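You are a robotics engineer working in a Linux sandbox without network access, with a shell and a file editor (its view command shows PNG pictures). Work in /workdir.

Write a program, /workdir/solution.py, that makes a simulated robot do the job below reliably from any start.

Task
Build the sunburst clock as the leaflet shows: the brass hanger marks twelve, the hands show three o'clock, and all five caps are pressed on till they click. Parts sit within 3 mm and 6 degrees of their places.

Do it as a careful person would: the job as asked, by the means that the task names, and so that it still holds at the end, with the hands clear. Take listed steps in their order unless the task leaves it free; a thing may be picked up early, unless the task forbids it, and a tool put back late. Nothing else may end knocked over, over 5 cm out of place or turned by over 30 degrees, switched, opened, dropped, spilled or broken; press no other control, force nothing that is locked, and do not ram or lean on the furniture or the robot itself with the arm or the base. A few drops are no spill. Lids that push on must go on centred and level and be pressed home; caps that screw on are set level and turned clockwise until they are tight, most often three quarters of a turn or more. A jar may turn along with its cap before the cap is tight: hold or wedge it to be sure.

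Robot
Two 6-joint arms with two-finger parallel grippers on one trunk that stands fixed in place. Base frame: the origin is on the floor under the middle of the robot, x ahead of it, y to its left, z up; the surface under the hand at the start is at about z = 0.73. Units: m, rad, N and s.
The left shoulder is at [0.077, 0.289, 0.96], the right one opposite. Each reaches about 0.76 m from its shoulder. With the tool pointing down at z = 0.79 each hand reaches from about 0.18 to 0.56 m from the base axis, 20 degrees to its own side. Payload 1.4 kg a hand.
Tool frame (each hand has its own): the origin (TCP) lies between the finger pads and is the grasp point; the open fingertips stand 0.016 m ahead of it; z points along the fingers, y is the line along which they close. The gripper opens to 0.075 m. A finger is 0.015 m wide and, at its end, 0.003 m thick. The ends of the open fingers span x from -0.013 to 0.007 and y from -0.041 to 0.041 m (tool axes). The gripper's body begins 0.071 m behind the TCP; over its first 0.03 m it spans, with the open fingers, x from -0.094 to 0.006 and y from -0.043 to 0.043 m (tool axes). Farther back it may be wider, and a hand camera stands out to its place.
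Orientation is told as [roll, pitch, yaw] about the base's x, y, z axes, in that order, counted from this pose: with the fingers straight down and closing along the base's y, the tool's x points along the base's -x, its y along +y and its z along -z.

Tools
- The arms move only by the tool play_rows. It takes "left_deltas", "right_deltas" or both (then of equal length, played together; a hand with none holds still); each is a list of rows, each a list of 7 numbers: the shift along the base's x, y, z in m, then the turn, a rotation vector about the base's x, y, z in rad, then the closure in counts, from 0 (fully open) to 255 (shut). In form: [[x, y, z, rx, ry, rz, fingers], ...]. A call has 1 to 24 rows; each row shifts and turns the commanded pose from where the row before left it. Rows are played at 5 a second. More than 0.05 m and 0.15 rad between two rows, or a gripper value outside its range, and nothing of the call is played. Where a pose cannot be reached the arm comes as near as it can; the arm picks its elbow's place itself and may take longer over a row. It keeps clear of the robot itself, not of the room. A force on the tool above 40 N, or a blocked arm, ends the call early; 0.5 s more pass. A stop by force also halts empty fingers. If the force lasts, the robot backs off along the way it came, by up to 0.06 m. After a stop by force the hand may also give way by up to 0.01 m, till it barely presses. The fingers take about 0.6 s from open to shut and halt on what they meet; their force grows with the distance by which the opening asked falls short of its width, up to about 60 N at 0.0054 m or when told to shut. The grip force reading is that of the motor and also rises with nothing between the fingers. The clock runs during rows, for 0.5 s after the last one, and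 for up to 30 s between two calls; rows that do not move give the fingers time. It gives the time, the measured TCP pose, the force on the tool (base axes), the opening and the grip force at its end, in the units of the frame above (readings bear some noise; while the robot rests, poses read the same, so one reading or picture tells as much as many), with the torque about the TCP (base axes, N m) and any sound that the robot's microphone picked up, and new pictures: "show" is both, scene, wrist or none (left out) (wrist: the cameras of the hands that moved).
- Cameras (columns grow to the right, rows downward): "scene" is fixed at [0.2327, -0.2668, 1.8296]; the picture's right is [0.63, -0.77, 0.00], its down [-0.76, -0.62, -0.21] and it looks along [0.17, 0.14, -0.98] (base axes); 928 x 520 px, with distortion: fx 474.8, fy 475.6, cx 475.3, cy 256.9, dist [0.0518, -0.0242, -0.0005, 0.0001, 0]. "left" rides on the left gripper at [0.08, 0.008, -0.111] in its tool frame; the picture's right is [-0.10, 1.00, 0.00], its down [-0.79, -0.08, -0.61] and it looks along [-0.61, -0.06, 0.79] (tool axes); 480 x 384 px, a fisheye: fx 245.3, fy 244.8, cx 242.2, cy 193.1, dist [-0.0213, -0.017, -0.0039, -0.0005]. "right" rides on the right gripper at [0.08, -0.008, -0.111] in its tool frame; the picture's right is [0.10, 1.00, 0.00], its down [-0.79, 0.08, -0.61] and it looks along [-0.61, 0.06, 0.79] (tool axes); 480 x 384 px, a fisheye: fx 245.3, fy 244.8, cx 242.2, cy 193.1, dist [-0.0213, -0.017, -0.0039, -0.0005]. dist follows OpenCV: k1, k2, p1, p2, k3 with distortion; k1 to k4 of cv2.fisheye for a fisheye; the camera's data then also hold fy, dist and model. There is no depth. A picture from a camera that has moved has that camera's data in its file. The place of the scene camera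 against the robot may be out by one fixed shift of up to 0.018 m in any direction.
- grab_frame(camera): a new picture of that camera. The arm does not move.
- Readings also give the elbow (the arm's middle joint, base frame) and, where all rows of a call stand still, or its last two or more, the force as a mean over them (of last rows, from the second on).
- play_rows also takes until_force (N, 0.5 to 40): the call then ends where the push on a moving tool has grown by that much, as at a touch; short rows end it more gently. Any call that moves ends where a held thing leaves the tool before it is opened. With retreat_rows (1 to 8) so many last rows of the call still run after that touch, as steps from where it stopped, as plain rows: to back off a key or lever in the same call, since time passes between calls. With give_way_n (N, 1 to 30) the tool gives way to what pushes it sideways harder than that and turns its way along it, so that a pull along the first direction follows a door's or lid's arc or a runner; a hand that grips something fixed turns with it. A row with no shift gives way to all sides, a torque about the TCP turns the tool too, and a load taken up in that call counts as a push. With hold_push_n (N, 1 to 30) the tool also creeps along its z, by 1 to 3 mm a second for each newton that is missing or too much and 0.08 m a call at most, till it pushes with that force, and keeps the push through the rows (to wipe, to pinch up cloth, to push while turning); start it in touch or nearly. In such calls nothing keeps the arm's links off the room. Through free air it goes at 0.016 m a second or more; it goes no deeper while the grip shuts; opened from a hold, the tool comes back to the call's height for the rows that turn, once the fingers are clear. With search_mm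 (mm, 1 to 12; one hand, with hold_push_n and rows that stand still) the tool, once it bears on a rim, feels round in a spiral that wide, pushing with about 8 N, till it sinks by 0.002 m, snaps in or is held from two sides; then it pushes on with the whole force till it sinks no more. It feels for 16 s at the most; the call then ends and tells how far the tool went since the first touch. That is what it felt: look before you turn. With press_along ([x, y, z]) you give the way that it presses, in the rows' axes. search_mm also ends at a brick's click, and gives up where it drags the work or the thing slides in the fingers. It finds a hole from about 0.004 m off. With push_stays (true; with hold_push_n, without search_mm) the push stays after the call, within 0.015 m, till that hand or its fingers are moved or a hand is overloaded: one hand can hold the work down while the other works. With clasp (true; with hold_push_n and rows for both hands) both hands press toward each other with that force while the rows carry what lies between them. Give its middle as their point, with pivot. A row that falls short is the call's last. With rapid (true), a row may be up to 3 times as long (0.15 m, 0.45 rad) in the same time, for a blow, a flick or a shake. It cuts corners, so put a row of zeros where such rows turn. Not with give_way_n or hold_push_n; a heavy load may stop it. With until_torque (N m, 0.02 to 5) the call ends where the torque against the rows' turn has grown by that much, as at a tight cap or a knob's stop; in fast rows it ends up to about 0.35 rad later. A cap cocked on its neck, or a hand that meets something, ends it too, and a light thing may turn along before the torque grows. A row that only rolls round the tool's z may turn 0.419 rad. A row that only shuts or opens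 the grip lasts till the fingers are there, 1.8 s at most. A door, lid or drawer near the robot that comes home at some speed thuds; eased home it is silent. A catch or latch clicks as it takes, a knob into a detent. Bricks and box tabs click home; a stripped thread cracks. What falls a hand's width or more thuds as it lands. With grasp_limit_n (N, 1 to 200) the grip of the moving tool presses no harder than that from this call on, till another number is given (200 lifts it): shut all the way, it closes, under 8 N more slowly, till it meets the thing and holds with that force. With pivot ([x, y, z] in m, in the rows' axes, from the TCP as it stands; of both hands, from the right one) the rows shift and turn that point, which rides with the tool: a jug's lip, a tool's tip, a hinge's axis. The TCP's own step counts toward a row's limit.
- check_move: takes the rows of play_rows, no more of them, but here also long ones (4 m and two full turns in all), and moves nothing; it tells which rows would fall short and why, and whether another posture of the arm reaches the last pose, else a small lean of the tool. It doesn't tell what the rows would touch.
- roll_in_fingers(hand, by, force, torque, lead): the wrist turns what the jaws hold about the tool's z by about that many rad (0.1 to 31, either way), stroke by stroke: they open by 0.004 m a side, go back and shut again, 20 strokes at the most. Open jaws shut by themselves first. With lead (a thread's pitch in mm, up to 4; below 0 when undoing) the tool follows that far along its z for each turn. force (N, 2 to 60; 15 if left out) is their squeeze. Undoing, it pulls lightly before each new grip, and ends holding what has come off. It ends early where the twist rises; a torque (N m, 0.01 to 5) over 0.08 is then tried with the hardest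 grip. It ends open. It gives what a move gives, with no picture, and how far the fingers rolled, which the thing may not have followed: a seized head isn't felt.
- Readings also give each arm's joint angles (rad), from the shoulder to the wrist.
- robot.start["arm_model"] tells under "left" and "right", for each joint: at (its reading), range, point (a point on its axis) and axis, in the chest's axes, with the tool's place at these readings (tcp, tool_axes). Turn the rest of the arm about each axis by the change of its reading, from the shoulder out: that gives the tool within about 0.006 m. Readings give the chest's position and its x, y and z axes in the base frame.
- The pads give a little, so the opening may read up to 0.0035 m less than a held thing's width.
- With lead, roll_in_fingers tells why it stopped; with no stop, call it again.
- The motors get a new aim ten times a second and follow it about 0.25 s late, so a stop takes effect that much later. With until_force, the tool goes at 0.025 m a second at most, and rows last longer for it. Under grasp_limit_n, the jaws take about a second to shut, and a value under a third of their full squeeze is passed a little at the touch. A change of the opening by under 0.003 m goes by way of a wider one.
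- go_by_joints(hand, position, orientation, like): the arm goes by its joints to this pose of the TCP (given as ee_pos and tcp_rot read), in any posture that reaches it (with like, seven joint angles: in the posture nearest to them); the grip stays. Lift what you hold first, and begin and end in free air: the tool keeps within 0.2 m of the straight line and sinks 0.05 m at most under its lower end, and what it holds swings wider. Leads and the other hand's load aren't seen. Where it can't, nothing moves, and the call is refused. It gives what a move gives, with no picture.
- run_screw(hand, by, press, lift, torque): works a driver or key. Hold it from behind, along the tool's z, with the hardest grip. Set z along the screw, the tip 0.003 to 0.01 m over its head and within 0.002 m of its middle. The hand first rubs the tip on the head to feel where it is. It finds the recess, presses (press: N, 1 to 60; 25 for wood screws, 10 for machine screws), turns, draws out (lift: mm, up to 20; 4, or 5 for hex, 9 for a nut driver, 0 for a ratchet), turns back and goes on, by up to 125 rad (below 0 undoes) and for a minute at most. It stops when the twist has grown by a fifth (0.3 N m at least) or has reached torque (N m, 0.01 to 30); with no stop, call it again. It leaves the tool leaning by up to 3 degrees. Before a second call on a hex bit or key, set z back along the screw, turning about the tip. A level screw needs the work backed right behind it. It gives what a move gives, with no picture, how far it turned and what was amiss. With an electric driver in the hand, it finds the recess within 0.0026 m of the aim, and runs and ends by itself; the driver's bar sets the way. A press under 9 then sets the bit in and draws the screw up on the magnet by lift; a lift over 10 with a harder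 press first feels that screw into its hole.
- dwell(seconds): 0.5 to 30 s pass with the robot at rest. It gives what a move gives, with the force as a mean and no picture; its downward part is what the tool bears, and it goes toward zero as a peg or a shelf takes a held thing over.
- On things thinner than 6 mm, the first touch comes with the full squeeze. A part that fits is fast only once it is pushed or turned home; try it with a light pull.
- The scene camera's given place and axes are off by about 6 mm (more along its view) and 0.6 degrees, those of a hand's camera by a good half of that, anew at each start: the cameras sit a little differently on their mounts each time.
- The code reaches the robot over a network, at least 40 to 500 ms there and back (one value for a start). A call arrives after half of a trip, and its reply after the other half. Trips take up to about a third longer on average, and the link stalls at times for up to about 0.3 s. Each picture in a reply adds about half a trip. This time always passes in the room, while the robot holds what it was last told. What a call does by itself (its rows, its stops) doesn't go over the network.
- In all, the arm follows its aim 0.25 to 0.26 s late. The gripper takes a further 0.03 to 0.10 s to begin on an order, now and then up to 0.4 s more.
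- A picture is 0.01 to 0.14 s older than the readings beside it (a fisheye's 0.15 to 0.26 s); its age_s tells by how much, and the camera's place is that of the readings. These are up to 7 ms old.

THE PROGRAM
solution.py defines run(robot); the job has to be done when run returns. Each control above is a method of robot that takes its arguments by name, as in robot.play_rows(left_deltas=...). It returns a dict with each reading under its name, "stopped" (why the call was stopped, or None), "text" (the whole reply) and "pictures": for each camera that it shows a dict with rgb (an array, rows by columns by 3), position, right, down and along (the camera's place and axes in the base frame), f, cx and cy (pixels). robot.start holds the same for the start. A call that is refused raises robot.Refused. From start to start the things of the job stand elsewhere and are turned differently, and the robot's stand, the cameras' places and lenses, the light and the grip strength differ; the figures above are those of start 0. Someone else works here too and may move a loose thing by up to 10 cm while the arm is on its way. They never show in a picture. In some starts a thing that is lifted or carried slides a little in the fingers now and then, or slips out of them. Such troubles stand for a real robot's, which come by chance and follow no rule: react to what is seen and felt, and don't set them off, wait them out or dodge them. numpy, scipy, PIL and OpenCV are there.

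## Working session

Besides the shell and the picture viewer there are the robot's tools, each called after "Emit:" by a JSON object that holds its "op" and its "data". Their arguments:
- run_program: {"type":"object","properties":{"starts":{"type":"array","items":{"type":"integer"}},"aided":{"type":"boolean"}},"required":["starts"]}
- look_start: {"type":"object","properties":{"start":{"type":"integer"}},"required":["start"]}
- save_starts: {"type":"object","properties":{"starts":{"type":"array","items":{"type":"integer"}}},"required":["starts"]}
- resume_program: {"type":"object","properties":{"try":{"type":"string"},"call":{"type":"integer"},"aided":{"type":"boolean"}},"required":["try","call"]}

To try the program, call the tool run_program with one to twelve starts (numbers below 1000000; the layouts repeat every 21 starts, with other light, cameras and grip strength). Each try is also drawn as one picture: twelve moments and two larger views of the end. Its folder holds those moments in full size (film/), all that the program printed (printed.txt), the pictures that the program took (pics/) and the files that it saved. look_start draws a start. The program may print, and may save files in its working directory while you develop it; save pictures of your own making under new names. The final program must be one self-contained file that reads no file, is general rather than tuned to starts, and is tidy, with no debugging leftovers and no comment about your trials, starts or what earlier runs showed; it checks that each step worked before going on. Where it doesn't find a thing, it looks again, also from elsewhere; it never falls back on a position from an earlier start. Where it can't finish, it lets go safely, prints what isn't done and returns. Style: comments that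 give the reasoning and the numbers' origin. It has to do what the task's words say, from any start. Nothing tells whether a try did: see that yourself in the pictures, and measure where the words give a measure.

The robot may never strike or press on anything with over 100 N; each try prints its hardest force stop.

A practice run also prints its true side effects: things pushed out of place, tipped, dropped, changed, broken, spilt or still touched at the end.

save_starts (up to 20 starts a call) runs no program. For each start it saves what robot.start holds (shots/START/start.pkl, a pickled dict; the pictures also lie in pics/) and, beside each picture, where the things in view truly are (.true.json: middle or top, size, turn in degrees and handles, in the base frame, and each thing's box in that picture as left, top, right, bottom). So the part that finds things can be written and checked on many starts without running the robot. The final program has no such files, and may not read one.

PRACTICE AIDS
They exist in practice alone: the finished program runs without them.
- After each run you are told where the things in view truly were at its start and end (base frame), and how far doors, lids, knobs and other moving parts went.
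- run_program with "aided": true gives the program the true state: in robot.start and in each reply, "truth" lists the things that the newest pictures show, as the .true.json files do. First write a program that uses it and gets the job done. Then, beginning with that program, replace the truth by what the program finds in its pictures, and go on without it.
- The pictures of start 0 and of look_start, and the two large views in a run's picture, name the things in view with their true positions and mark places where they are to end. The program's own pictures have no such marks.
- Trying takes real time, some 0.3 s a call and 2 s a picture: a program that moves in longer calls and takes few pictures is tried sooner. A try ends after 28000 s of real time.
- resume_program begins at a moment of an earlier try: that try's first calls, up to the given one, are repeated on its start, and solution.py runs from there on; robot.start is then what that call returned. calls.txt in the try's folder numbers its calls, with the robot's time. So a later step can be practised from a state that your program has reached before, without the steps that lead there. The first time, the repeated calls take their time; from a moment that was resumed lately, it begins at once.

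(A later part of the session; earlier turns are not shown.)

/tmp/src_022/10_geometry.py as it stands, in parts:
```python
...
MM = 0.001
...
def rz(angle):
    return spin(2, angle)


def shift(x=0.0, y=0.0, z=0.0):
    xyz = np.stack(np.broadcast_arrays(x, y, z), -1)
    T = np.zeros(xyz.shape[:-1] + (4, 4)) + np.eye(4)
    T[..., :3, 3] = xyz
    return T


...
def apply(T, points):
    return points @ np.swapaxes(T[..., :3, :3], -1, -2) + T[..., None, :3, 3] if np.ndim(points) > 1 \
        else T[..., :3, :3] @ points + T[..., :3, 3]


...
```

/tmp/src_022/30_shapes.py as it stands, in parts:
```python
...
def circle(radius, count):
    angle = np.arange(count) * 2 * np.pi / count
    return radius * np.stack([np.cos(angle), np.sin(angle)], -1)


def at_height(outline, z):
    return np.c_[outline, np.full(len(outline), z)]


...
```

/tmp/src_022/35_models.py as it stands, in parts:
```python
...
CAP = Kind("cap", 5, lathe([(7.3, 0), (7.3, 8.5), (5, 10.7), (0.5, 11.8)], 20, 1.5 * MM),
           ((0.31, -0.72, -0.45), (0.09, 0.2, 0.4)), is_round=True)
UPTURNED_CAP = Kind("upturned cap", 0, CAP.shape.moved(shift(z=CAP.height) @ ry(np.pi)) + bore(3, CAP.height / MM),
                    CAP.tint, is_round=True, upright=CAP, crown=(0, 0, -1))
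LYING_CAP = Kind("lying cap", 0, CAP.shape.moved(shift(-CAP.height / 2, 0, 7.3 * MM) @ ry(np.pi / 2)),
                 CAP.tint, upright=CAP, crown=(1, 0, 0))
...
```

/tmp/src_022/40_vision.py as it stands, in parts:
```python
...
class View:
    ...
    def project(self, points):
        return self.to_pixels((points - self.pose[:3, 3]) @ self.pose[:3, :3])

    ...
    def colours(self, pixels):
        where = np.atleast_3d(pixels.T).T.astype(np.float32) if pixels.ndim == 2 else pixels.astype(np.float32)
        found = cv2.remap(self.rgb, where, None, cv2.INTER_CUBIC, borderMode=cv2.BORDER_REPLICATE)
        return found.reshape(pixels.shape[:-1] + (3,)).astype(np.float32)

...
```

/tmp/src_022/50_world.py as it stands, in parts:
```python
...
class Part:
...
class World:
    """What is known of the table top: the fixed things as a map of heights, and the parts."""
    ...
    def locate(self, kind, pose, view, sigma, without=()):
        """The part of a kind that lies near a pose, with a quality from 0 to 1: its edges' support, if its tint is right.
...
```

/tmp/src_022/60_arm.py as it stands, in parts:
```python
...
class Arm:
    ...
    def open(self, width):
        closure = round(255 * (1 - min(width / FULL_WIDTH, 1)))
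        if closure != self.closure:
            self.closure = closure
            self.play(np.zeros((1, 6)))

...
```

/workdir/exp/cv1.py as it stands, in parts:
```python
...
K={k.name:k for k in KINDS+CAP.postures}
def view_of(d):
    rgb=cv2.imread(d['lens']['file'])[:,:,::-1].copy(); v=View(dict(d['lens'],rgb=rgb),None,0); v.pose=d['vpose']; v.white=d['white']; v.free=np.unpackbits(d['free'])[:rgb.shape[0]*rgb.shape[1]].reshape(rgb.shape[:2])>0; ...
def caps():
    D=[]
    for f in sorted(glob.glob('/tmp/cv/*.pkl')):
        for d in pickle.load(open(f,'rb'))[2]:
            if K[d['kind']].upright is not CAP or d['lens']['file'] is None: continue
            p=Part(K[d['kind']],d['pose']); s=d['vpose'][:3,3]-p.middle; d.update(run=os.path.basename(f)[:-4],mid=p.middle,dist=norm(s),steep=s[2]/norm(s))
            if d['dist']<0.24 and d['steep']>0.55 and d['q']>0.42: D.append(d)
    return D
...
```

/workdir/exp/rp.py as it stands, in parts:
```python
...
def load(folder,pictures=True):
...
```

View /workdir/view/m.png

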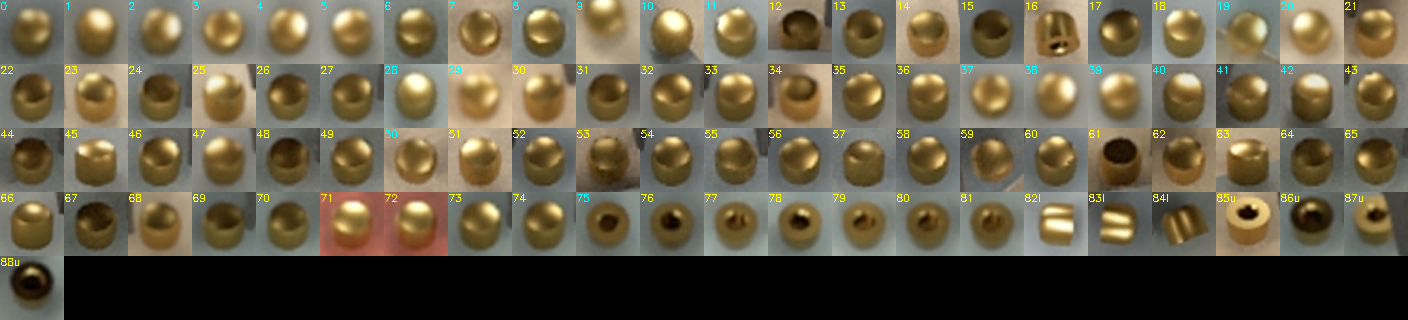

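```bash
cd /workdir/exp; cat > cv2_.py <<'EOF'
from cv1 import *
D=pickle.load(open('/tmp/caps.pkl','rb'))
lab={i:'c' for i in range(len(D))}; lab.update({i:'u' for i in list(range(75,82))+[85,86,87,88]}); lab.update({i:'l' for i in (16,82,83,84)})
def bore(view,top):
    best=0
    for step in np.mgrid[-1.5:1.6:.75,-1.5:1.6:.75].reshape(2,-1).T*MM:
        ring,inner=(np.log(view.colours(view.project(top+at_height(pts+step,0))).mean(-1)+8) for pts in (circle(5.2*MM,16),np.vstack([circle(2*MM,8),circle(1*MM,4)])))
        level=np.median(ring); best=max(best,np.percentile(level-inner,70)/(abs(ring-level).mean()+0.05))
    return best
rows=[]
for i,d in enumerate(D):
    v=view_of(d); board,clock,_=pickle.load(open(f"/tmp/cv/{d['run']}.pkl",'rb')); W=World(board); z=d['before'][1][2,3]
    centre=shift(*d['mid'][:2],z); W.parts=[Part(K[n],T) for n,T,f in d['parts']]; me=Part(CAP,centre); W.parts.append(me)
    c,u=(W.locate(k,centre,v,1.5*MM,[me]) for k in (CAP,UPTURNED_CAP)); l=max((W.locate(LYING_CAP,centre@rz(t),v,1.5*MM,[me]) for t in np.arange(8)*np.pi/4),key=lambda p:p.quality)
    b=max(bore(v,apply(p.pose,np.array([0,0,CAP.height]))) for p in (c,u))
    rows.append((lab[i],i,c.quality,u.quality-c.quality,l.quality-c.quality,b,d['dist'],d['steep']))
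R=np.array([r[1:] for r in rows]); L=np.array([r[0] for r in rows])
for r in rows:
    if r[0]!='c' or r[5]>1.3 or r[4]>0.0: print(r[0],r[1],np.round(r[2:],2))
print('upright pct',np.percentile(R[L=='c'][:,1:5],[5,50,90,100],axis=0))
EOF
python cv2_.py
```

```text
c 0 [ 0.72 -0.2  -0.18  1.61  0.23  0.91]
c 1 [ 0.68 -0.19  0.01  0.16  0.24  0.91]
c 2 [ 0.65 -0.14  0.    1.27  0.23  0.92]
c 3 [ 0.67 -0.2  -0.01  3.18  0.22  0.96]
c 5 [ 0.81 -0.23 -0.19  1.44  0.23  0.91]
c 7 [ 0.87 -0.25 -0.12  3.19  0.23  0.97]
c 8 [ 0.92 -0.27 -0.25  1.65  0.24  0.93]
c 9 [ 0.49 -0.13  0.06  2.66  0.23  1.  ]
c 11 [ 0.87 -0.22 -0.16  1.83  0.24  0.89]
c 12 [ 0.54 -0.3  -0.05  2.28  0.16  0.88]
c 13 [ 0.73 -0.23 -0.2   3.4   0.16  0.86]
c 14 [ 0.8  -0.23 -0.23  2.59  0.15  0.92]
c 15 [ 0.77 -0.26 -0.26  2.96  0.16  0.86]
l 16 [ 0.65 -0.12  0.01  2.7   0.15  0.88]
c 17 [ 0.78 -0.26 -0.18  3.16  0.16  0.92]
c 18 [ 0.83 -0.24 -0.26  2.84  0.15  0.87]
c 19 [ 0.64 -0.18 -0.1   1.97  0.22  0.99]
c 20 [ 0.68 -0.17 -0.01  1.55  0.24  0.96]
c 21 [ 0.81 -0.24 -0.31  2.18  0.15  0.87]
c 22 [ 0.78 -0.26 -0.26  2.77  0.16  0.87]
c 23 [ 0.79 -0.22 -0.24  4.64  0.16  0.85]
c 24 [ 0.73 -0.27 -0.2   1.97  0.16  0.86]
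c 25 [ 0.74 -0.27 -0.16  1.86  0.16  0.81]
c 26 [ 0.81 -0.28 -0.25  2.33  0.16  0.92]
c 27 [ 0.8  -0.29 -0.28  1.94  0.16  0.86]
c 29 [ 0.79 -0.22 -0.17  1.9   0.24  0.93]
c 30 [ 0.7  -0.21 -0.14  1.95  0.15  0.85]
c 31 [ 0.77 -0.27 -0.26  2.54  0.16  0.86]
c 32 [ 0.81 -0.26 -0.22  1.77  0.16  0.86]
c 33 [ 0.84 -0.25 -0.3   1.33  0.16  0.87]
c 34 [ 0.73 -0.26 -0.19  3.13  0.16  0.85]
c 35 [ 0.87 -0.27 -0.3   1.64  0.15  0.93]
c 36 [ 0.86 -0.27 -0.32  1.33  0.16  0.87]
c 37 [ 0.67 -0.18 -0.03  3.09  0.22  0.96]
c 39 [ 0.82 -0.27 -0.2   1.47  0.23  0.91]
c 41 [ 0.72 -0.21  0.02  1.37  0.19  0.77]
c 43 [ 0.84 -0.27 -0.22  2.16  0.16  0.91]
c 44 [ 0.75 -0.27 -0.22  2.48  0.16  0.92]
c 45 [ 0.78 -0.2  -0.02  1.37  0.16  0.57]
c 46 [ 0.73 -0.21 -0.15  1.77  0.16  0.85]
c 47 [ 0.77 -0.24 -0.22  1.57  0.16  0.88]
c 48 [ 0.66 -0.2  -0.17  2.56  0.16  0.91]
c 49 [ 0.74 -0.22 -0.18  1.61  0.17  0.86]
c 50 [ 0.87 -0.28 -0.09  2.65  0.23  0.97]
c 51 [ 0.81 -0.24 -0.18  1.69  0.16  0.87]
c 52 [ 0.74 -0.23 -0.19  2.43  0.15  0.87]
c 53 [ 0.54 -0.15  0.03  1.42  0.16  0.92]
c 54 [ 0.77 -0.24 -0.2   2.39  0.15  0.87]
c 55 [ 0.77 -0.28 -0.14  1.87  0.16  0.92]
c 56 [ 0.78 -0.25 -0.22  2.02  0.16  0.92]
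c 57 [ 0.76 -0.21  0.07  1.39  0.16  0.64]
c 58 [ 0.81 -0.26 -0.2   1.67  0.16  0.92]
c 59 [ 0.53 -0.08 -0.03  2.09  0.16  0.99]
c 60 [ 0.76 -0.24 -0.19  2.02  0.15  0.88]
c 61 [ 0.47 -0.11 -0.06  1.84  0.16  0.8 ]
c 62 [ 0.8  -0.22 -0.22  3.09  0.16  0.93]
c 63 [ 0.75 -0.15 -0.02  2.16  0.16  0.56]
c 64 [ 0.78 -0.24 -0.26  2.48  0.16  0.86]
c 65 [ 0.78 -0.22 -0.23  2.53  0.16  0.92]
c 67 [ 0.75 -0.25 -0.25  2.3   0.16  0.87]
c 68 [ 0.75 -0.26 -0.15  5.9   0.17  0.85]
c 69 [ 0.69 -0.24 -0.21  3.16  0.16  0.85]
c 70 [ 0.77 -0.25 -0.25  2.55  0.16  0.86]
c 73 [ 0.75 -0.23 -0.2   1.39  0.16  0.85]
c 74 [ 0.8  -0.24 -0.27  1.59  0.16  0.86]
u 75 [ 0.77 -0.13 -0.27 15.93  0.15  0.94]
u 76 [ 0.64 -0.1  -0.2  16.97  0.16  0.9 ]
u 77 [ 0.78 -0.14 -0.28  8.69  0.16  0.9 ]
u 78 [ 0.79 -0.12 -0.28 11.82  0.15  0.87]
u 79 [ 0.75 -0.18 -0.28  8.61  0.16  0.9 ]
u 80 [ 0.73 -0.16 -0.26  7.62  0.16  0.9 ]
u 81 [ 0.76 -0.15 -0.29  4.63  0.16  0.91]
l 82 [ 0.44 -0.02  0.21  1.08  0.15  0.92]
l 83 [ 0.37 -0.04  0.26  0.09  0.16  0.99]
l 84 [ 0.32 -0.01  0.37  1.21  0.15  1.  ]
u 85 [ 0.49  0.2   0.07 21.11  0.15  0.74]
u 86 [ 0.53 -0.01 -0.14  3.36  0.16  0.85]
u 87 [ 0.62  0.05 -0.04  8.96  0.17  0.82]
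u 88 [ 0.57 -0.05 -0.24  2.55  0.16  0.91]
upright pct [[ 0.53 -0.28 -0.28  0.4 ]
 [ 0.77 -0.23 -0.18  1.92]
 [ 0.85 -0.16 -0.01  3.12]
 [ 0.92 -0.07  0.07  5.9 ]]
```

```bash
cd /workdir; ls; ls src exp; wc -l src/*.py; cat exp/build.sh exp/final.sh exp/sel.py exp/ed.py
```

```text
exp
pics
runs
shots
solution.py
src
start0
view
exp:
T.pkl
a1.py
a2.py
a3.py
a4.py
ba.pkl
ba.py
ba1.py
build.sh
c1.pkl
c1.py
c2.py
cal1.py
cal2.py
cal3.py
cr.py
cs.py
cv0.py
cv1.py
cv2_.py
d1.py
d2.py
d3.py
d4.py
d5.py
d6.py
d7.py
d8.py
dbg.py
dv.py
e1.py
e2.py
e20.py
e21.py
e3.py
e4.py
ed.py
f1.py
f2.py
far.py
final.sh
hd.py
j1.py
j2.py
j3.py
j4.py
j5.py
j6.py
j7.py
j8.py
k4.py
k5.py
k6.py
k7.py
k8.py
kin1.py
kin2.py
kin3.py
l2.py
l3.py
l4.py
lead.py
lg.sh
lib0.py
m1.py
m2.py
m3.py
m4.py
m5.py
m6.py
m7.py
m8.py
mc.py
mc2.py
mock.py
mont.py
mv.py
p1.py
p2.py
p3.py
pk.py
q1.py
q2.py
rec.py
rp.py
sel.json
sel.py
sh.py
st1.py
sv.py
sv0.py
t1.py
t2.py
t3.py
tr.py
tx.py
vis0.py
worlds.pkl
x0.py
x1.py
x2.py
x3.py
x4.py
x5.py
x6.py
x7.py
x8.py

src:
10_geometry.py
20_kinematics.py
30_shapes.py
35_models.py
40_vision.py
45_calibration.py
50_world.py
60_arm.py
70_grasps.py
80_job.py
    87 src/10_geometry.py
    54 src/20_kinematics.py
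    93 src/30_shapes.py
   115 src/35_models.py
   126 src/40_vision.py
   149 src/45_calibration.py
   332 src/50_world.py
   180 src/60_arm.py
   172 src/70_grasps.py
   655 src/80_job.py
  1963 total
#!/bin/bash
# build.sh [extra files]: concatenates src and the extras into solution.py
cd /workdir; cat src/[0-9]*.py "$@" > solution.py; python3 -c "import ast;ast.parse(open('solution.py').read())"
#!/bin/bash
# builds the clean solution.py
cd /workdir; cat src/[0-9]*.py | grep -v '#DBG$' > solution.py; python3 -c "import ast;ast.parse(open('solution.py').read())"; grep -n "trace(\|snap(\|DBG" solution.py; wc -l solution.py


# ---- development only: a part of the job, chosen by the start's number
import json
SEL = json.load(open('/workdir/exp/sel.json')).get(os.getcwd().split('start')[-1], {})
_steps = leaflet_steps
def leaflet_steps(clock):
    s = _steps(clock)
    if not SEL: return s
    return [(k, [g[i] for i in pick]) for (k, g), pick in zip(s, SEL['steps']) if pick]
_loose = Builder.loose
def loose(self, kind):
    parts = _loose(self, kind)
    if getattr(self, 'only', None): return [p for p in parts if p is self.only or p not in self.others]
    if SEL.get('hard') and len(parts) > 1:
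        busy = [p for p in parts if getattr(p, 'chosen', False)]
        if not busy:
            p = max(parts, key=lambda p: (p.kind is not p.kind.upright) + min(norm(p.middle[:2] - a.chain.root[:2]) for a in self.arms)); p.chosen = True
            busy = [p]
        return busy
    return parts
Builder.loose = loose
_play = Arm.play
def play(self, rows, **o):
    if STATE['robot'].clock > SEL.get('until', 900 if SEL else 3000): raise SystemExit('time')
    return _play(self, rows, **o)
Arm.play = play
_survey = Builder.survey
def survey(self):
    _survey(self)
    if not SEL.get('far'): return
    # bring the riskiest parts in, without fitting them
    steps = _steps(self.world.clock)
    for part in sorted(self.world.parts, key=lambda p: -self.plan(p, []).risk)[:SEL['far']]:
        kind = part.kind.upright; goals = [g for k, g in steps if k is kind][0]
        self.only, self.others = part, list(self.world.parts)
        for n in range(7):
            try:
                if not self.loose(kind): self.find(kind, 3)
                if not self.loose(kind): trace('FAR lost'); break
                plan = min((self.plan(p, goals) for p in self.loose(kind)), key=lambda p: p.cost)
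                if plan.direct and plan.cost < 3.5: trace('FAR ok', n); break
                self.advance(kind, goals)
            except Trouble as e:
                trace('TROUBLE', e); self.recover()
        else: trace('FAR failed')
    self.only = None
Builder.survey = survey
def sub(path,a,b,n=1):
    s=open(path).read(); assert s.count(a)>=1,(path,a[:60]); open(path,'w').write(s.replace(a,b,n))
def between(path,a,b,new):
    s=open(path).read(); i=s.index(a); j=s.index(b,i); open(path,'w').write(s[:i]+new+s[j:])
G,KI,SH,M,V,C,W,A,R,J=['/workdir/src/'+n+'.py' for n in '10_geometry 20_kinematics 30_shapes 35_models 40_vision 45_calibration 50_world 60_arm 70_grasps 80_job'.split()]
```

```bash
cd /workdir; cat src/50_world.py
```

```text
# ---------------------------------------------------------------- the table top as a map

CELL = 2 * MM
MAP_CORNER = np.array([0.12, -0.88])
MAP = np.stack(np.mgrid[:380, :660], -1) * CELL + MAP_CORNER  # the middle of each cell


def cells(points):
    index = np.clip(((points[..., :2] - MAP_CORNER) / CELL + 0.5).astype(int), 0, np.array(MAP.shape[:2]) - 1)
    return index[..., 0], index[..., 1]


def window(points, margin):
    """The part of the map round some points."""
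    low, high = cells(points.min(0) - margin), cells(points.max(0) + margin)
    return slice(low[0], high[0] + 1), slice(low[1], high[1] + 1)


def disc(radius):
    return cv2.getStructuringElement(cv2.MORPH_ELLIPSE, (2 * round(radius / CELL) + 1,) * 2)


def paint(heights, shape, pose):
    """Raises a map of heights to the top of a shape."""
    area = window(apply(pose, np.vstack(shape.solids)), CELL)
    top = shape.moved(pose).top(MAP[area].reshape(-1, 2))
    heights[area] = np.maximum(heights[area], top.reshape(heights[area].shape))


def resting_poses(kind, pose, heights):
    """How a part can lie near a place: on the facet of the ground's hull that is under its middle.

    Close to a step the middle may be on either side, so the facets 8 mm round it count as well.
    """
    level = shift(*pose[:2, 3]) @ rz(heading(pose))
    ground = np.c_[kind.footprint, heights[cells(apply(level, at_height(kind.footprint, 0)))]]
    planes = ConvexHull(np.vstack([ground, np.r_[kind.middle, 0]])).equations
    planes = planes[planes[:, 2] > 0.5]
    poses = []
    for point in kind.middle + np.vstack([(0, 0), circle(min(8 * MM, kind.radius / 3), 6)]) if len(planes) else []:
        z = -(planes[:, :2] @ point + planes[:, 3]) / planes[:, 2]
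        normal, along = planes[z.argmin(), :3], np.cross((0, 1, 0), planes[z.argmin(), :3])
        tilted = shift(*point, z.min())
        tilted[:3, :3] = np.c_[unit(along), np.cross(normal, unit(along)), normal]
        tilted = level @ tilted @ shift(*-point)
        if all(norm(tilted[:3, 2] - other[:3, 2]) > 3 * DEG for other in poses):
            poses.append(tilted)
    return poses


# ---------------------------------------------------------------- finding things

# Tints and their spread, as those of the kinds; shadows spread the brightness.
SURROUNDINGS = {"board": ((0, 0, -0.1), (0.035, 0.03, 0.3)), "table": ((0.17, -0.19, 0.08), (0.03, 0.035, 0.2)),
                "base": ((0.24, -0.30, 0), (0.04, 0.05, 0.3)), "paper": ((0.06, -0.03, 0.2), (0.035, 0.04, 0.2)),
                "gleam": ((0.2, -0.75, 0.1), (0.05, 0.12, 0.25))}


def likeness(colours):
    """For colours relative to the board's, the probability of each kind's tint and of each of the surroundings."""
    level = np.log(np.maximum(colours, 0) + 0.03).astype(np.float32)
    tint = np.stack([level[..., 0] - level[..., 1], level[..., 2] - level[..., 1], level[..., 1] - 0.03])
    density = {}
    for name, (mean, sigma) in {**SURROUNDINGS, **{kind: kind.tint for kind in KINDS if kind is not MINUTE_HAND}}.items():
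        distance = sum(((part - m) / s) ** 2 for part, m, s in zip(tint, mean, sigma))
        density[name] = (1 + distance / 6) ** -4.5 * float(1e-4 / np.prod(sigma))
    total = sum(density.values()) + 2e-4
    density[MINUTE_HAND] = density[HOUR_HAND]
    density[CAP] = density[CAP] + density.pop("gleam")
    # In bright light maple is as pale as table or paper, or burns out to the board's hue.
    density["pale"] = density[MAPLE] + density["table"] + density["paper"] + density["board"] * (colours[..., 1] > 1.25)
    return {name: value / total for name, value in density.items()}


def mosaic(views, heights):
    """The colours on a surface as seen from above, each cell mostly from the view that is nearest and steepest."""
    colours, total = np.zeros(MAP.shape[:2] + (3,), np.float32), np.full(MAP.shape[:2], 1e-9, np.float32)
    for view in views:
        area = window(view.pose[None, :3, 3], 0.42)
        points = np.dstack([MAP[area], heights[area]])
        sight, pixels = view.pose[:3, 3] - points, view.project(points)
        steepness = sight[..., 2] / norm(sight)
        weight = view.shows(pixels) * (steepness > 0.45) * steepness ** 8 / norm(sight) ** 4
        colours[area] += weight[..., None] * view.colours(pixels) / view.white
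        total[area] += weight
    return colours / total[..., None], total > 1e-6


def match_outline(kind, share, allowed, least=0.27):
    """Level poses at which a map of a kind's likeness is high inside the kind's outline and low just outside."""
    hints = (cv2.blur(share, (3, 3) if kind.radius < 0.02 else (5, 5)) > least) & allowed
    count, labels = cv2.connectedComponents(cv2.dilate(hints.astype(np.uint8), disc(8 * MM)))
    half = int(kind.radius / CELL) + 5
    turns = [0.0] if kind.is_round else np.arange(0, 360, 10) * DEG
    templates = []
    for turn in turns:
        inside = np.zeros((2 * half + 1,) * 2, np.float32)
        inside[tuple(((kind.footprint - kind.middle) @ rz(turn)[:2, :2].T / CELL + half).round().astype(int).T)] = 1
        ring = cv2.dilate(inside, disc(8 * MM)) - cv2.dilate(inside, disc(2 * MM))
        templates.append(inside / inside.sum() - ring / ring.sum())
    found = []
    for label in range(1, count):
        blob = labels == label
        if (hints & blob).sum() * CELL ** 2 < 0.2 * len(kind.footprint) * (1.5 * MM) ** 2:
            continue
        area = window(MAP[blob], kind.radius / 2)
        scores = np.array([cv2.filter2D(share[area], -1, template, borderType=cv2.BORDER_REPLICATE)
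                           for template in templates]) * (blob & allowed)[area]
        while scores.max() > least:
            turn, i, j = np.unravel_index(scores.argmax(), scores.shape)
            found.append((scores.max(), shift(*MAP[area][i, j]) @ rz(turns[turn]) @ shift(*-kind.middle)))
            scores[:, norm(MAP[area] - MAP[area][i, j]) < max(0.55 * kind.radius, 11 * MM)] = 0
    return found


def outline_of(mask, smallest):
    """The convex hull of the largest patch of a mask, once everything thinner than `smallest` is gone."""
    opened = cv2.morphologyEx(mask.astype(np.uint8), cv2.MORPH_OPEN, disc(smallest / 2))
    count, labels, sizes, _ = cv2.connectedComponentsWithStats(cv2.dilate(opened, disc(smallest)))
    hull = np.zeros(mask.shape, np.uint8)
    if count > 1:
        patch = (labels == 1 + sizes[1:, cv2.CC_STAT_AREA].argmax()) * opened
        cv2.fillConvexPoly(hull, cv2.convexHull(cv2.findNonZero(patch)), 1)
    return hull > 0


# The upturned cap's model has faint inner edges, so it scores lower where it is right; a lying one is rare.
POSTURE_BONUS = {CAP: 0.13, UPTURNED_CAP: 0.19, LYING_CAP: 0.0}


class Part:
    def __init__(self, kind, pose, quality=1.0):
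        self.kind, self.pose, self.quality = kind, pose, quality
        self.fitted, self.snapped, self.moves, self.tried = False, False, 0, []

    @property
    def middle(self):
        return apply(self.pose, np.r_[self.kind.middle, self.kind.height / 2])

    def overlap(self, other):
        """The share of this part's volume that another part claims too."""
        inner = apply(inverse(other.pose) @ self.pose, self.kind.tops[::3] * (1, 1, 0.5))
        return ((other.kind.shape.top(inner[:, :2]) > inner[:, 2]) & (inner[:, 2] > -MM)).mean()


class World:
    """What is known of the table top: the fixed things as a map of heights, and the parts."""

    def __init__(self, board):
        self.board = self.clock = board
        self.parts, self.former, self.seats = [], [], []
        self.block_bonus = dict.fromkeys(HANDS, 0.15)  # a hand is most likely on its block till it has been gripped
        local = apply(inverse(board), at_height(MAP.reshape(-1, 2), 0)).reshape(MAP.shape[:2] + (3,))
        self.board_depth, self.base_distance = board_depth(local), norm(local[..., :2])
        self.ground = np.where(self.board_depth > 0, BOARD_TOP, TABLE)
        for radius, height in ((BASE_RADIUS, RIM_TOP), (101.1 * MM, FLOOR)):
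            self.ground[self.base_distance < radius] = BOARD_TOP + height
        self.fixed, self.in_play = self.ground.copy(), np.ones(MAP.shape[:2], bool)
        self.unexplained = ~self.in_play  # ground that doesn't look bare, though no part is known there
        self.landmarks = board_shape() + base_shape()

    def white(self, views):
        """The board's colour as one camera sees it; all tints are relative to it."""
        colours, seen = mosaic(views, self.ground)
        return np.median(colours[seen & (self.board_depth > 0.01) & (self.base_distance > 0.14)], 0)

    def learn_surroundings(self, views):
        """Finds the table's outline, the leaflet, the cloth, and the hanger that marks twelve."""
        colours, seen = mosaic(views, self.ground)
        share = {name: value * seen for name, value in likeness(colours).items()}
        table = outline_of((share["table"] + share[MAPLE] > 0.5) | (self.board_depth > 0), 0.03)
        leaflet = outline_of((share["paper"] > 0.7) & (MAP[..., 0] > self.board[0, 3] + 0.2), 0.012)
        # The cloth has the colour of brass, but is wider than any cap.
        yellow = cv2.morphologyEx((share[CAP] > 0.4).astype(np.uint8), cv2.MORPH_CLOSE, disc(2 * MM))
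        cloth = cv2.morphologyEx(cv2.morphologyEx(yellow, cv2.MORPH_OPEN, disc(10 * MM)), cv2.MORPH_CLOSE, disc(0.04)) > 0
        # The leaflet leans back by 32 degrees from its foot; 1.8 is a little steeper. Cleats ring the base.
        self.fixed += np.minimum(1.8 * CELL * np.cumsum(leaflet, 0), 0.26) + 0.01 * leaflet + 0.03 * cloth
        self.fixed[(self.base_distance > BASE_RADIUS) & (self.base_distance < 0.128)] = BOARD_TOP + 0.011
        turns = np.arange(360) * DEG
        spots = at_height(circle(4 * MM, 8) + (0.122, 0), 0)
        brass = [share[CAP][cells(apply(self.board @ rz(turn), spots))].sum() for turn in turns]
        turn = turns[np.convolve(np.tile(brass, 3), np.hanning(13), "same")[360:720].argmax()]
        # The hanger tells the hour, and the pins tell the angle.
        pins, prior = pins_shape(), spread([0.7 * MM] * 3, [0.1 * DEG] * 2, 3 * DEG)
        fits = [fit_edges(view, pins, self.board @ rz(turn), prior, [(self.landmarks, self.board)]) for view in views]
        best = sorted(fits, key=lambda fit: -fit.support * fit.count)[:5]
        self.clock = self.board @ rz(turn + np.median([heading(inverse(self.board @ rz(turn)) @ fit.pose) for fit in best]))
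        self.landmarks += pins.moved(inverse(self.board) @ self.clock)
        for thing in [base_shape()] + [prism(circle(2.5 * MM, 8), FLOOR, SHORT_PIN if hour % 3 else TALL_PIN)
                                       .moved(hour_frame(hour) @ shift(PIN_CIRCLE)) for hour in range(12)]:
            paint(self.fixed, thing, self.clock)
        hanger = norm(MAP - apply(self.clock, np.array([0.123, 0, 0]))[:2]) < 0.016
        self.in_play = table & ~leaflet & ~cloth & ~hanger & (self.board_depth > -0.3)
        plain = np.where(self.board_depth > 0, share["board"] * (colours[..., 1] < 1.25), share["table"] + share["base"] + share[MAPLE]) > 0.3
        self.unexplained = cv2.morphologyEx((~plain & seen).astype(np.uint8), cv2.MORPH_OPEN, disc(4 * MM)) > 0

    def heights(self, without=()):
        heights = self.fixed.copy()
        for part in self.parts:
            if part not in without:
                paint(heights, part.kind.shape, part.pose)
        return heights

    def blockers(self, point, without=()):
        """What may hide something at a point."""
        return [(part.kind.shape, part.pose) for part in self.parts if part not in without
                and norm(part.middle - point) < 0.14] + [(self.landmarks, self.board)]

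    def clearest(self, views, kind, pose):
        """The views, the best for seeing a part first."""
        def worth(view):
            outline = apply(pose, at_height(kind.footprint[::7], kind.height))
            sight = view.pose[:3, 3] - pose[:3, 3]
            return view.shows(view.project(outline)).mean() ** 3 * sight[2] / norm(sight) ** 3
        return sorted(views, key=worth, reverse=True)

    def locate(self, kind, pose, view, sigma, without=()):
        """The part of a kind that lies near a pose, with a quality from 0 to 1: its edges' support, if its tint is right.
        Seen at a slant a top may gleam in any colour, so the tint counts little for a part that is known already."""
        ground = self.ground if self.base_distance[cells(pose[:3, 3])] > 0.16 else self.heights(without)
        blockers = self.blockers(pose[:3, 3], without)
        for sigma in (sigma, 1.5 * MM):
            prior = spread([sigma] * 2, 1.2 * MM, [1.5 * DEG] * 2, 1e-4 if kind.is_round else sigma / kind.radius)
            poses = resting_poses(kind, pose, ground)
            starts = [(lying, 0) for lying in poses]
            # On its pin a part lies lower than the map of heights allows; that is likelier than lying askew on top.
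            starts += [(shift(*seat[:3, 3]) @ rz(heading(pose)), 0.1) for other, seat in self.seats
                       if other is kind is not CAP and norm(seat[:2, 3] - pose[:2, 3]) < 8 * MM]
            if kind in HANDS:
                starts += [(shift(*pose[:2, 3], self.ground[cells(pose[:3, 3])] + BLOCK) @ rz(heading(pose)), self.block_bonus[kind])]
            fits = [(fit_edges(view, kind.shape, lying, prior, blockers), bonus) for lying, bonus in starts]
            fit = max(fits, key=lambda item: item[0].support + item[1], default=[Fit(pose, prior, 0.0, 0)])[0]
            pose = fit.pose
        known = any(part in self.parts for part in without)
        return Part(kind, pose, fit.support * np.clip((self.tinted(kind, pose, view) or 0) / 0.5, 0.8 * known, 1))

    def relocate(self, part, view):
        """A known part as a view shows it. Its place is searched more widely, and a cap is tried in every posture."""
        found = [self.locate(part.kind, part.pose, view, 2.5 * MM, [part])]
        if found[0].quality < 0.62 and (found[0].quality > 0.15 or part in self.parts):
            middle = shift(*part.middle)
            motions = [shift(*step) for step in circle(5 * MM, 5)]
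            if found[0].quality < 0.4 and part in self.parts:
                motions += [shift(*step) for step in circle(11 * MM, 7)]
                motions += [middle @ rz(turn * DEG) @ inverse(middle) for turn in (-24, -12, 12, 24) if not part.kind.is_round]
            found += [self.locate(part.kind, motion @ part.pose, view, 2.5 * MM, [part]) for motion in motions]
        best = max(found, key=lambda seen: seen.quality - 8 * norm(seen.middle - part.middle))
        if part.kind.upright is CAP and best.quality > 0.3:
            centre = shift(*best.middle[:2], part.pose[2, 3]) @ rz(heading(part.pose))
            others = [(kind, turn) for kind in CAP.postures for turn in ([0] if kind.is_round else np.arange(8) * np.pi / 4)]
            found = [best] + [self.locate(kind, centre @ rz(turn), view, 1.5 * MM, [part]) for kind, turn in others]
            trace("   postures", best.middle * 1e3, np.array([seen.quality * 100 for seen in found]))  #DBG
            best = max(found, key=lambda seen: seen.quality + max(POSTURE_BONUS[seen.kind], 0.2 * (seen.kind is part.kind is LYING_CAP)))
            # From afar or at a slant the postures look alike.
            sight = view.pose[:3, 3] - best.middle
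            if best.kind is not part.kind and (norm(sight) > 0.2 or sight[2] < 0.62 * norm(sight)):
                best = Part(part.kind, shift(*(best.middle - part.middle)[:2]) @ part.pose, best.quality)
        return best

    def clash(self, part, without=None):
        """True if a part seems to lie where another one is."""
        return any(max(part.overlap(other), other.overlap(part)) > 0.3 for other in self.parts
                   if other is not without and norm(other.middle - part.middle) < 0.1)

    def forget(self, part):
        if part in self.parts:
            self.parts.remove(part)
            self.former.append(part)

    def forget_moved(self, view, blockers):
        """Drops the loose parts whose places are plainly empty in a view."""
        eye = view.pose[:3, 3]
        for part in [part for part in self.parts if not part.fitted]:
            sight = eye - part.middle
            if norm(sight) < 0.3 and sight[2] > 0.6 * norm(sight) and part.kind.upright is not CAP:
                share = self.tinted(part.kind, part.pose, view, 0.9)
                hidden = any(shape.hides(apply(inverse(place), eye), apply(inverse(place), part.middle[None]))[0]
                             for shape, place in blockers + self.blockers(part.middle, [part]))
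                if share is not None and share < 0.15 and not hidden and self.locate(part.kind, part.pose, view, 2.5 * MM, [part]).quality < 0.4:
                    trace("   gone", part.kind.name, part.middle * 1e3)  #DBG
                    self.forget(part)

    def tinted(self, kind, pose, view, least=0.4):
        """The share of a part's top that has the right tint, or None if too little of it is in the picture."""
        pixels = view.project(apply(pose, kind.tops[::3]))
        shown = view.shows(pixels)
        if shown.mean() < least:
            return None
        share = likeness(view.colours(pixels[shown]) / view.white)
        return share["pale" if kind is MAPLE else kind.upright].mean()

    def missing(self, kind):
        return kind.count - sum(part.kind.upright is kind for part in self.parts)

    def search(self, views, least):
        """Adds the parts that aren't known yet, as far as these views show them with the least quality."""
        surface = self.ground.copy()
        for part in self.parts:
            if part.fitted:
                paint(surface, part.kind.shape, part.pose)
        colours, seen = mosaic(views, surface + 0.01)
        share = likeness(colours)
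        # Maple is told from the table by being brighter than its surroundings.
        brighter = cv2.morphologyEx(np.log(np.maximum(colours[..., 2], 0.03)), cv2.MORPH_TOPHAT, disc(24 * MM))
        share[MAPLE] = share["pale"] * np.clip(brighter / 0.25 - 0.2, 0, 1)
        # Highlights and reflections eat into a cap's brass.
        share[CAP] = np.maximum(share[CAP], 0.7 * cv2.dilate(share[CAP], disc(2 * MM)))
        found = []
        for kind in filter(self.missing, KINDS):
            taken = np.zeros(surface.shape)
            for part in self.parts:
                if part.kind.tint is kind.tint:
                    paint(taken, part.kind.shape, part.pose)
            open_ground = seen & self.in_play & (cv2.dilate(taken, disc(2 * MM)) == 0)
            matches = match_outline(kind, share[kind].astype(np.float32), open_ground)
            for _, pose in sorted(matches, key=lambda match: -match[0])[:self.missing(kind) + 4]:
                trace("   match", kind.name, pose[:2, 3] * 1e3, _)  #DBG
                pose[2, 3] = surface[cells(pose[:3, 3])]
                parts = [self.relocate(Part(kind, pose), view) for view in self.clearest(views, kind, pose)[:2]]
                parts[0].quality = np.mean([part.quality for part in parts])
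                found.append(parts[0])
        for part in sorted(found, key=lambda part: -part.quality):
            trace("   found", part.kind.name, part.middle * 1e3, round(part.quality, 2), self.clash(part))  #DBG
            if part.quality > least and self.missing(part.kind.upright) and not self.clash(part):
                self.parts.append(part)
                self.unexplained &= norm(MAP - part.middle[:2]) > part.kind.radius + 0.012
                # What has been tried on a part still counts when it is found again.
                for old in self.former:
                    if old.kind.upright is part.kind.upright and norm(old.middle - part.middle) < 0.015:
                        part.tried, part.moves = old.tried, old.moves
```

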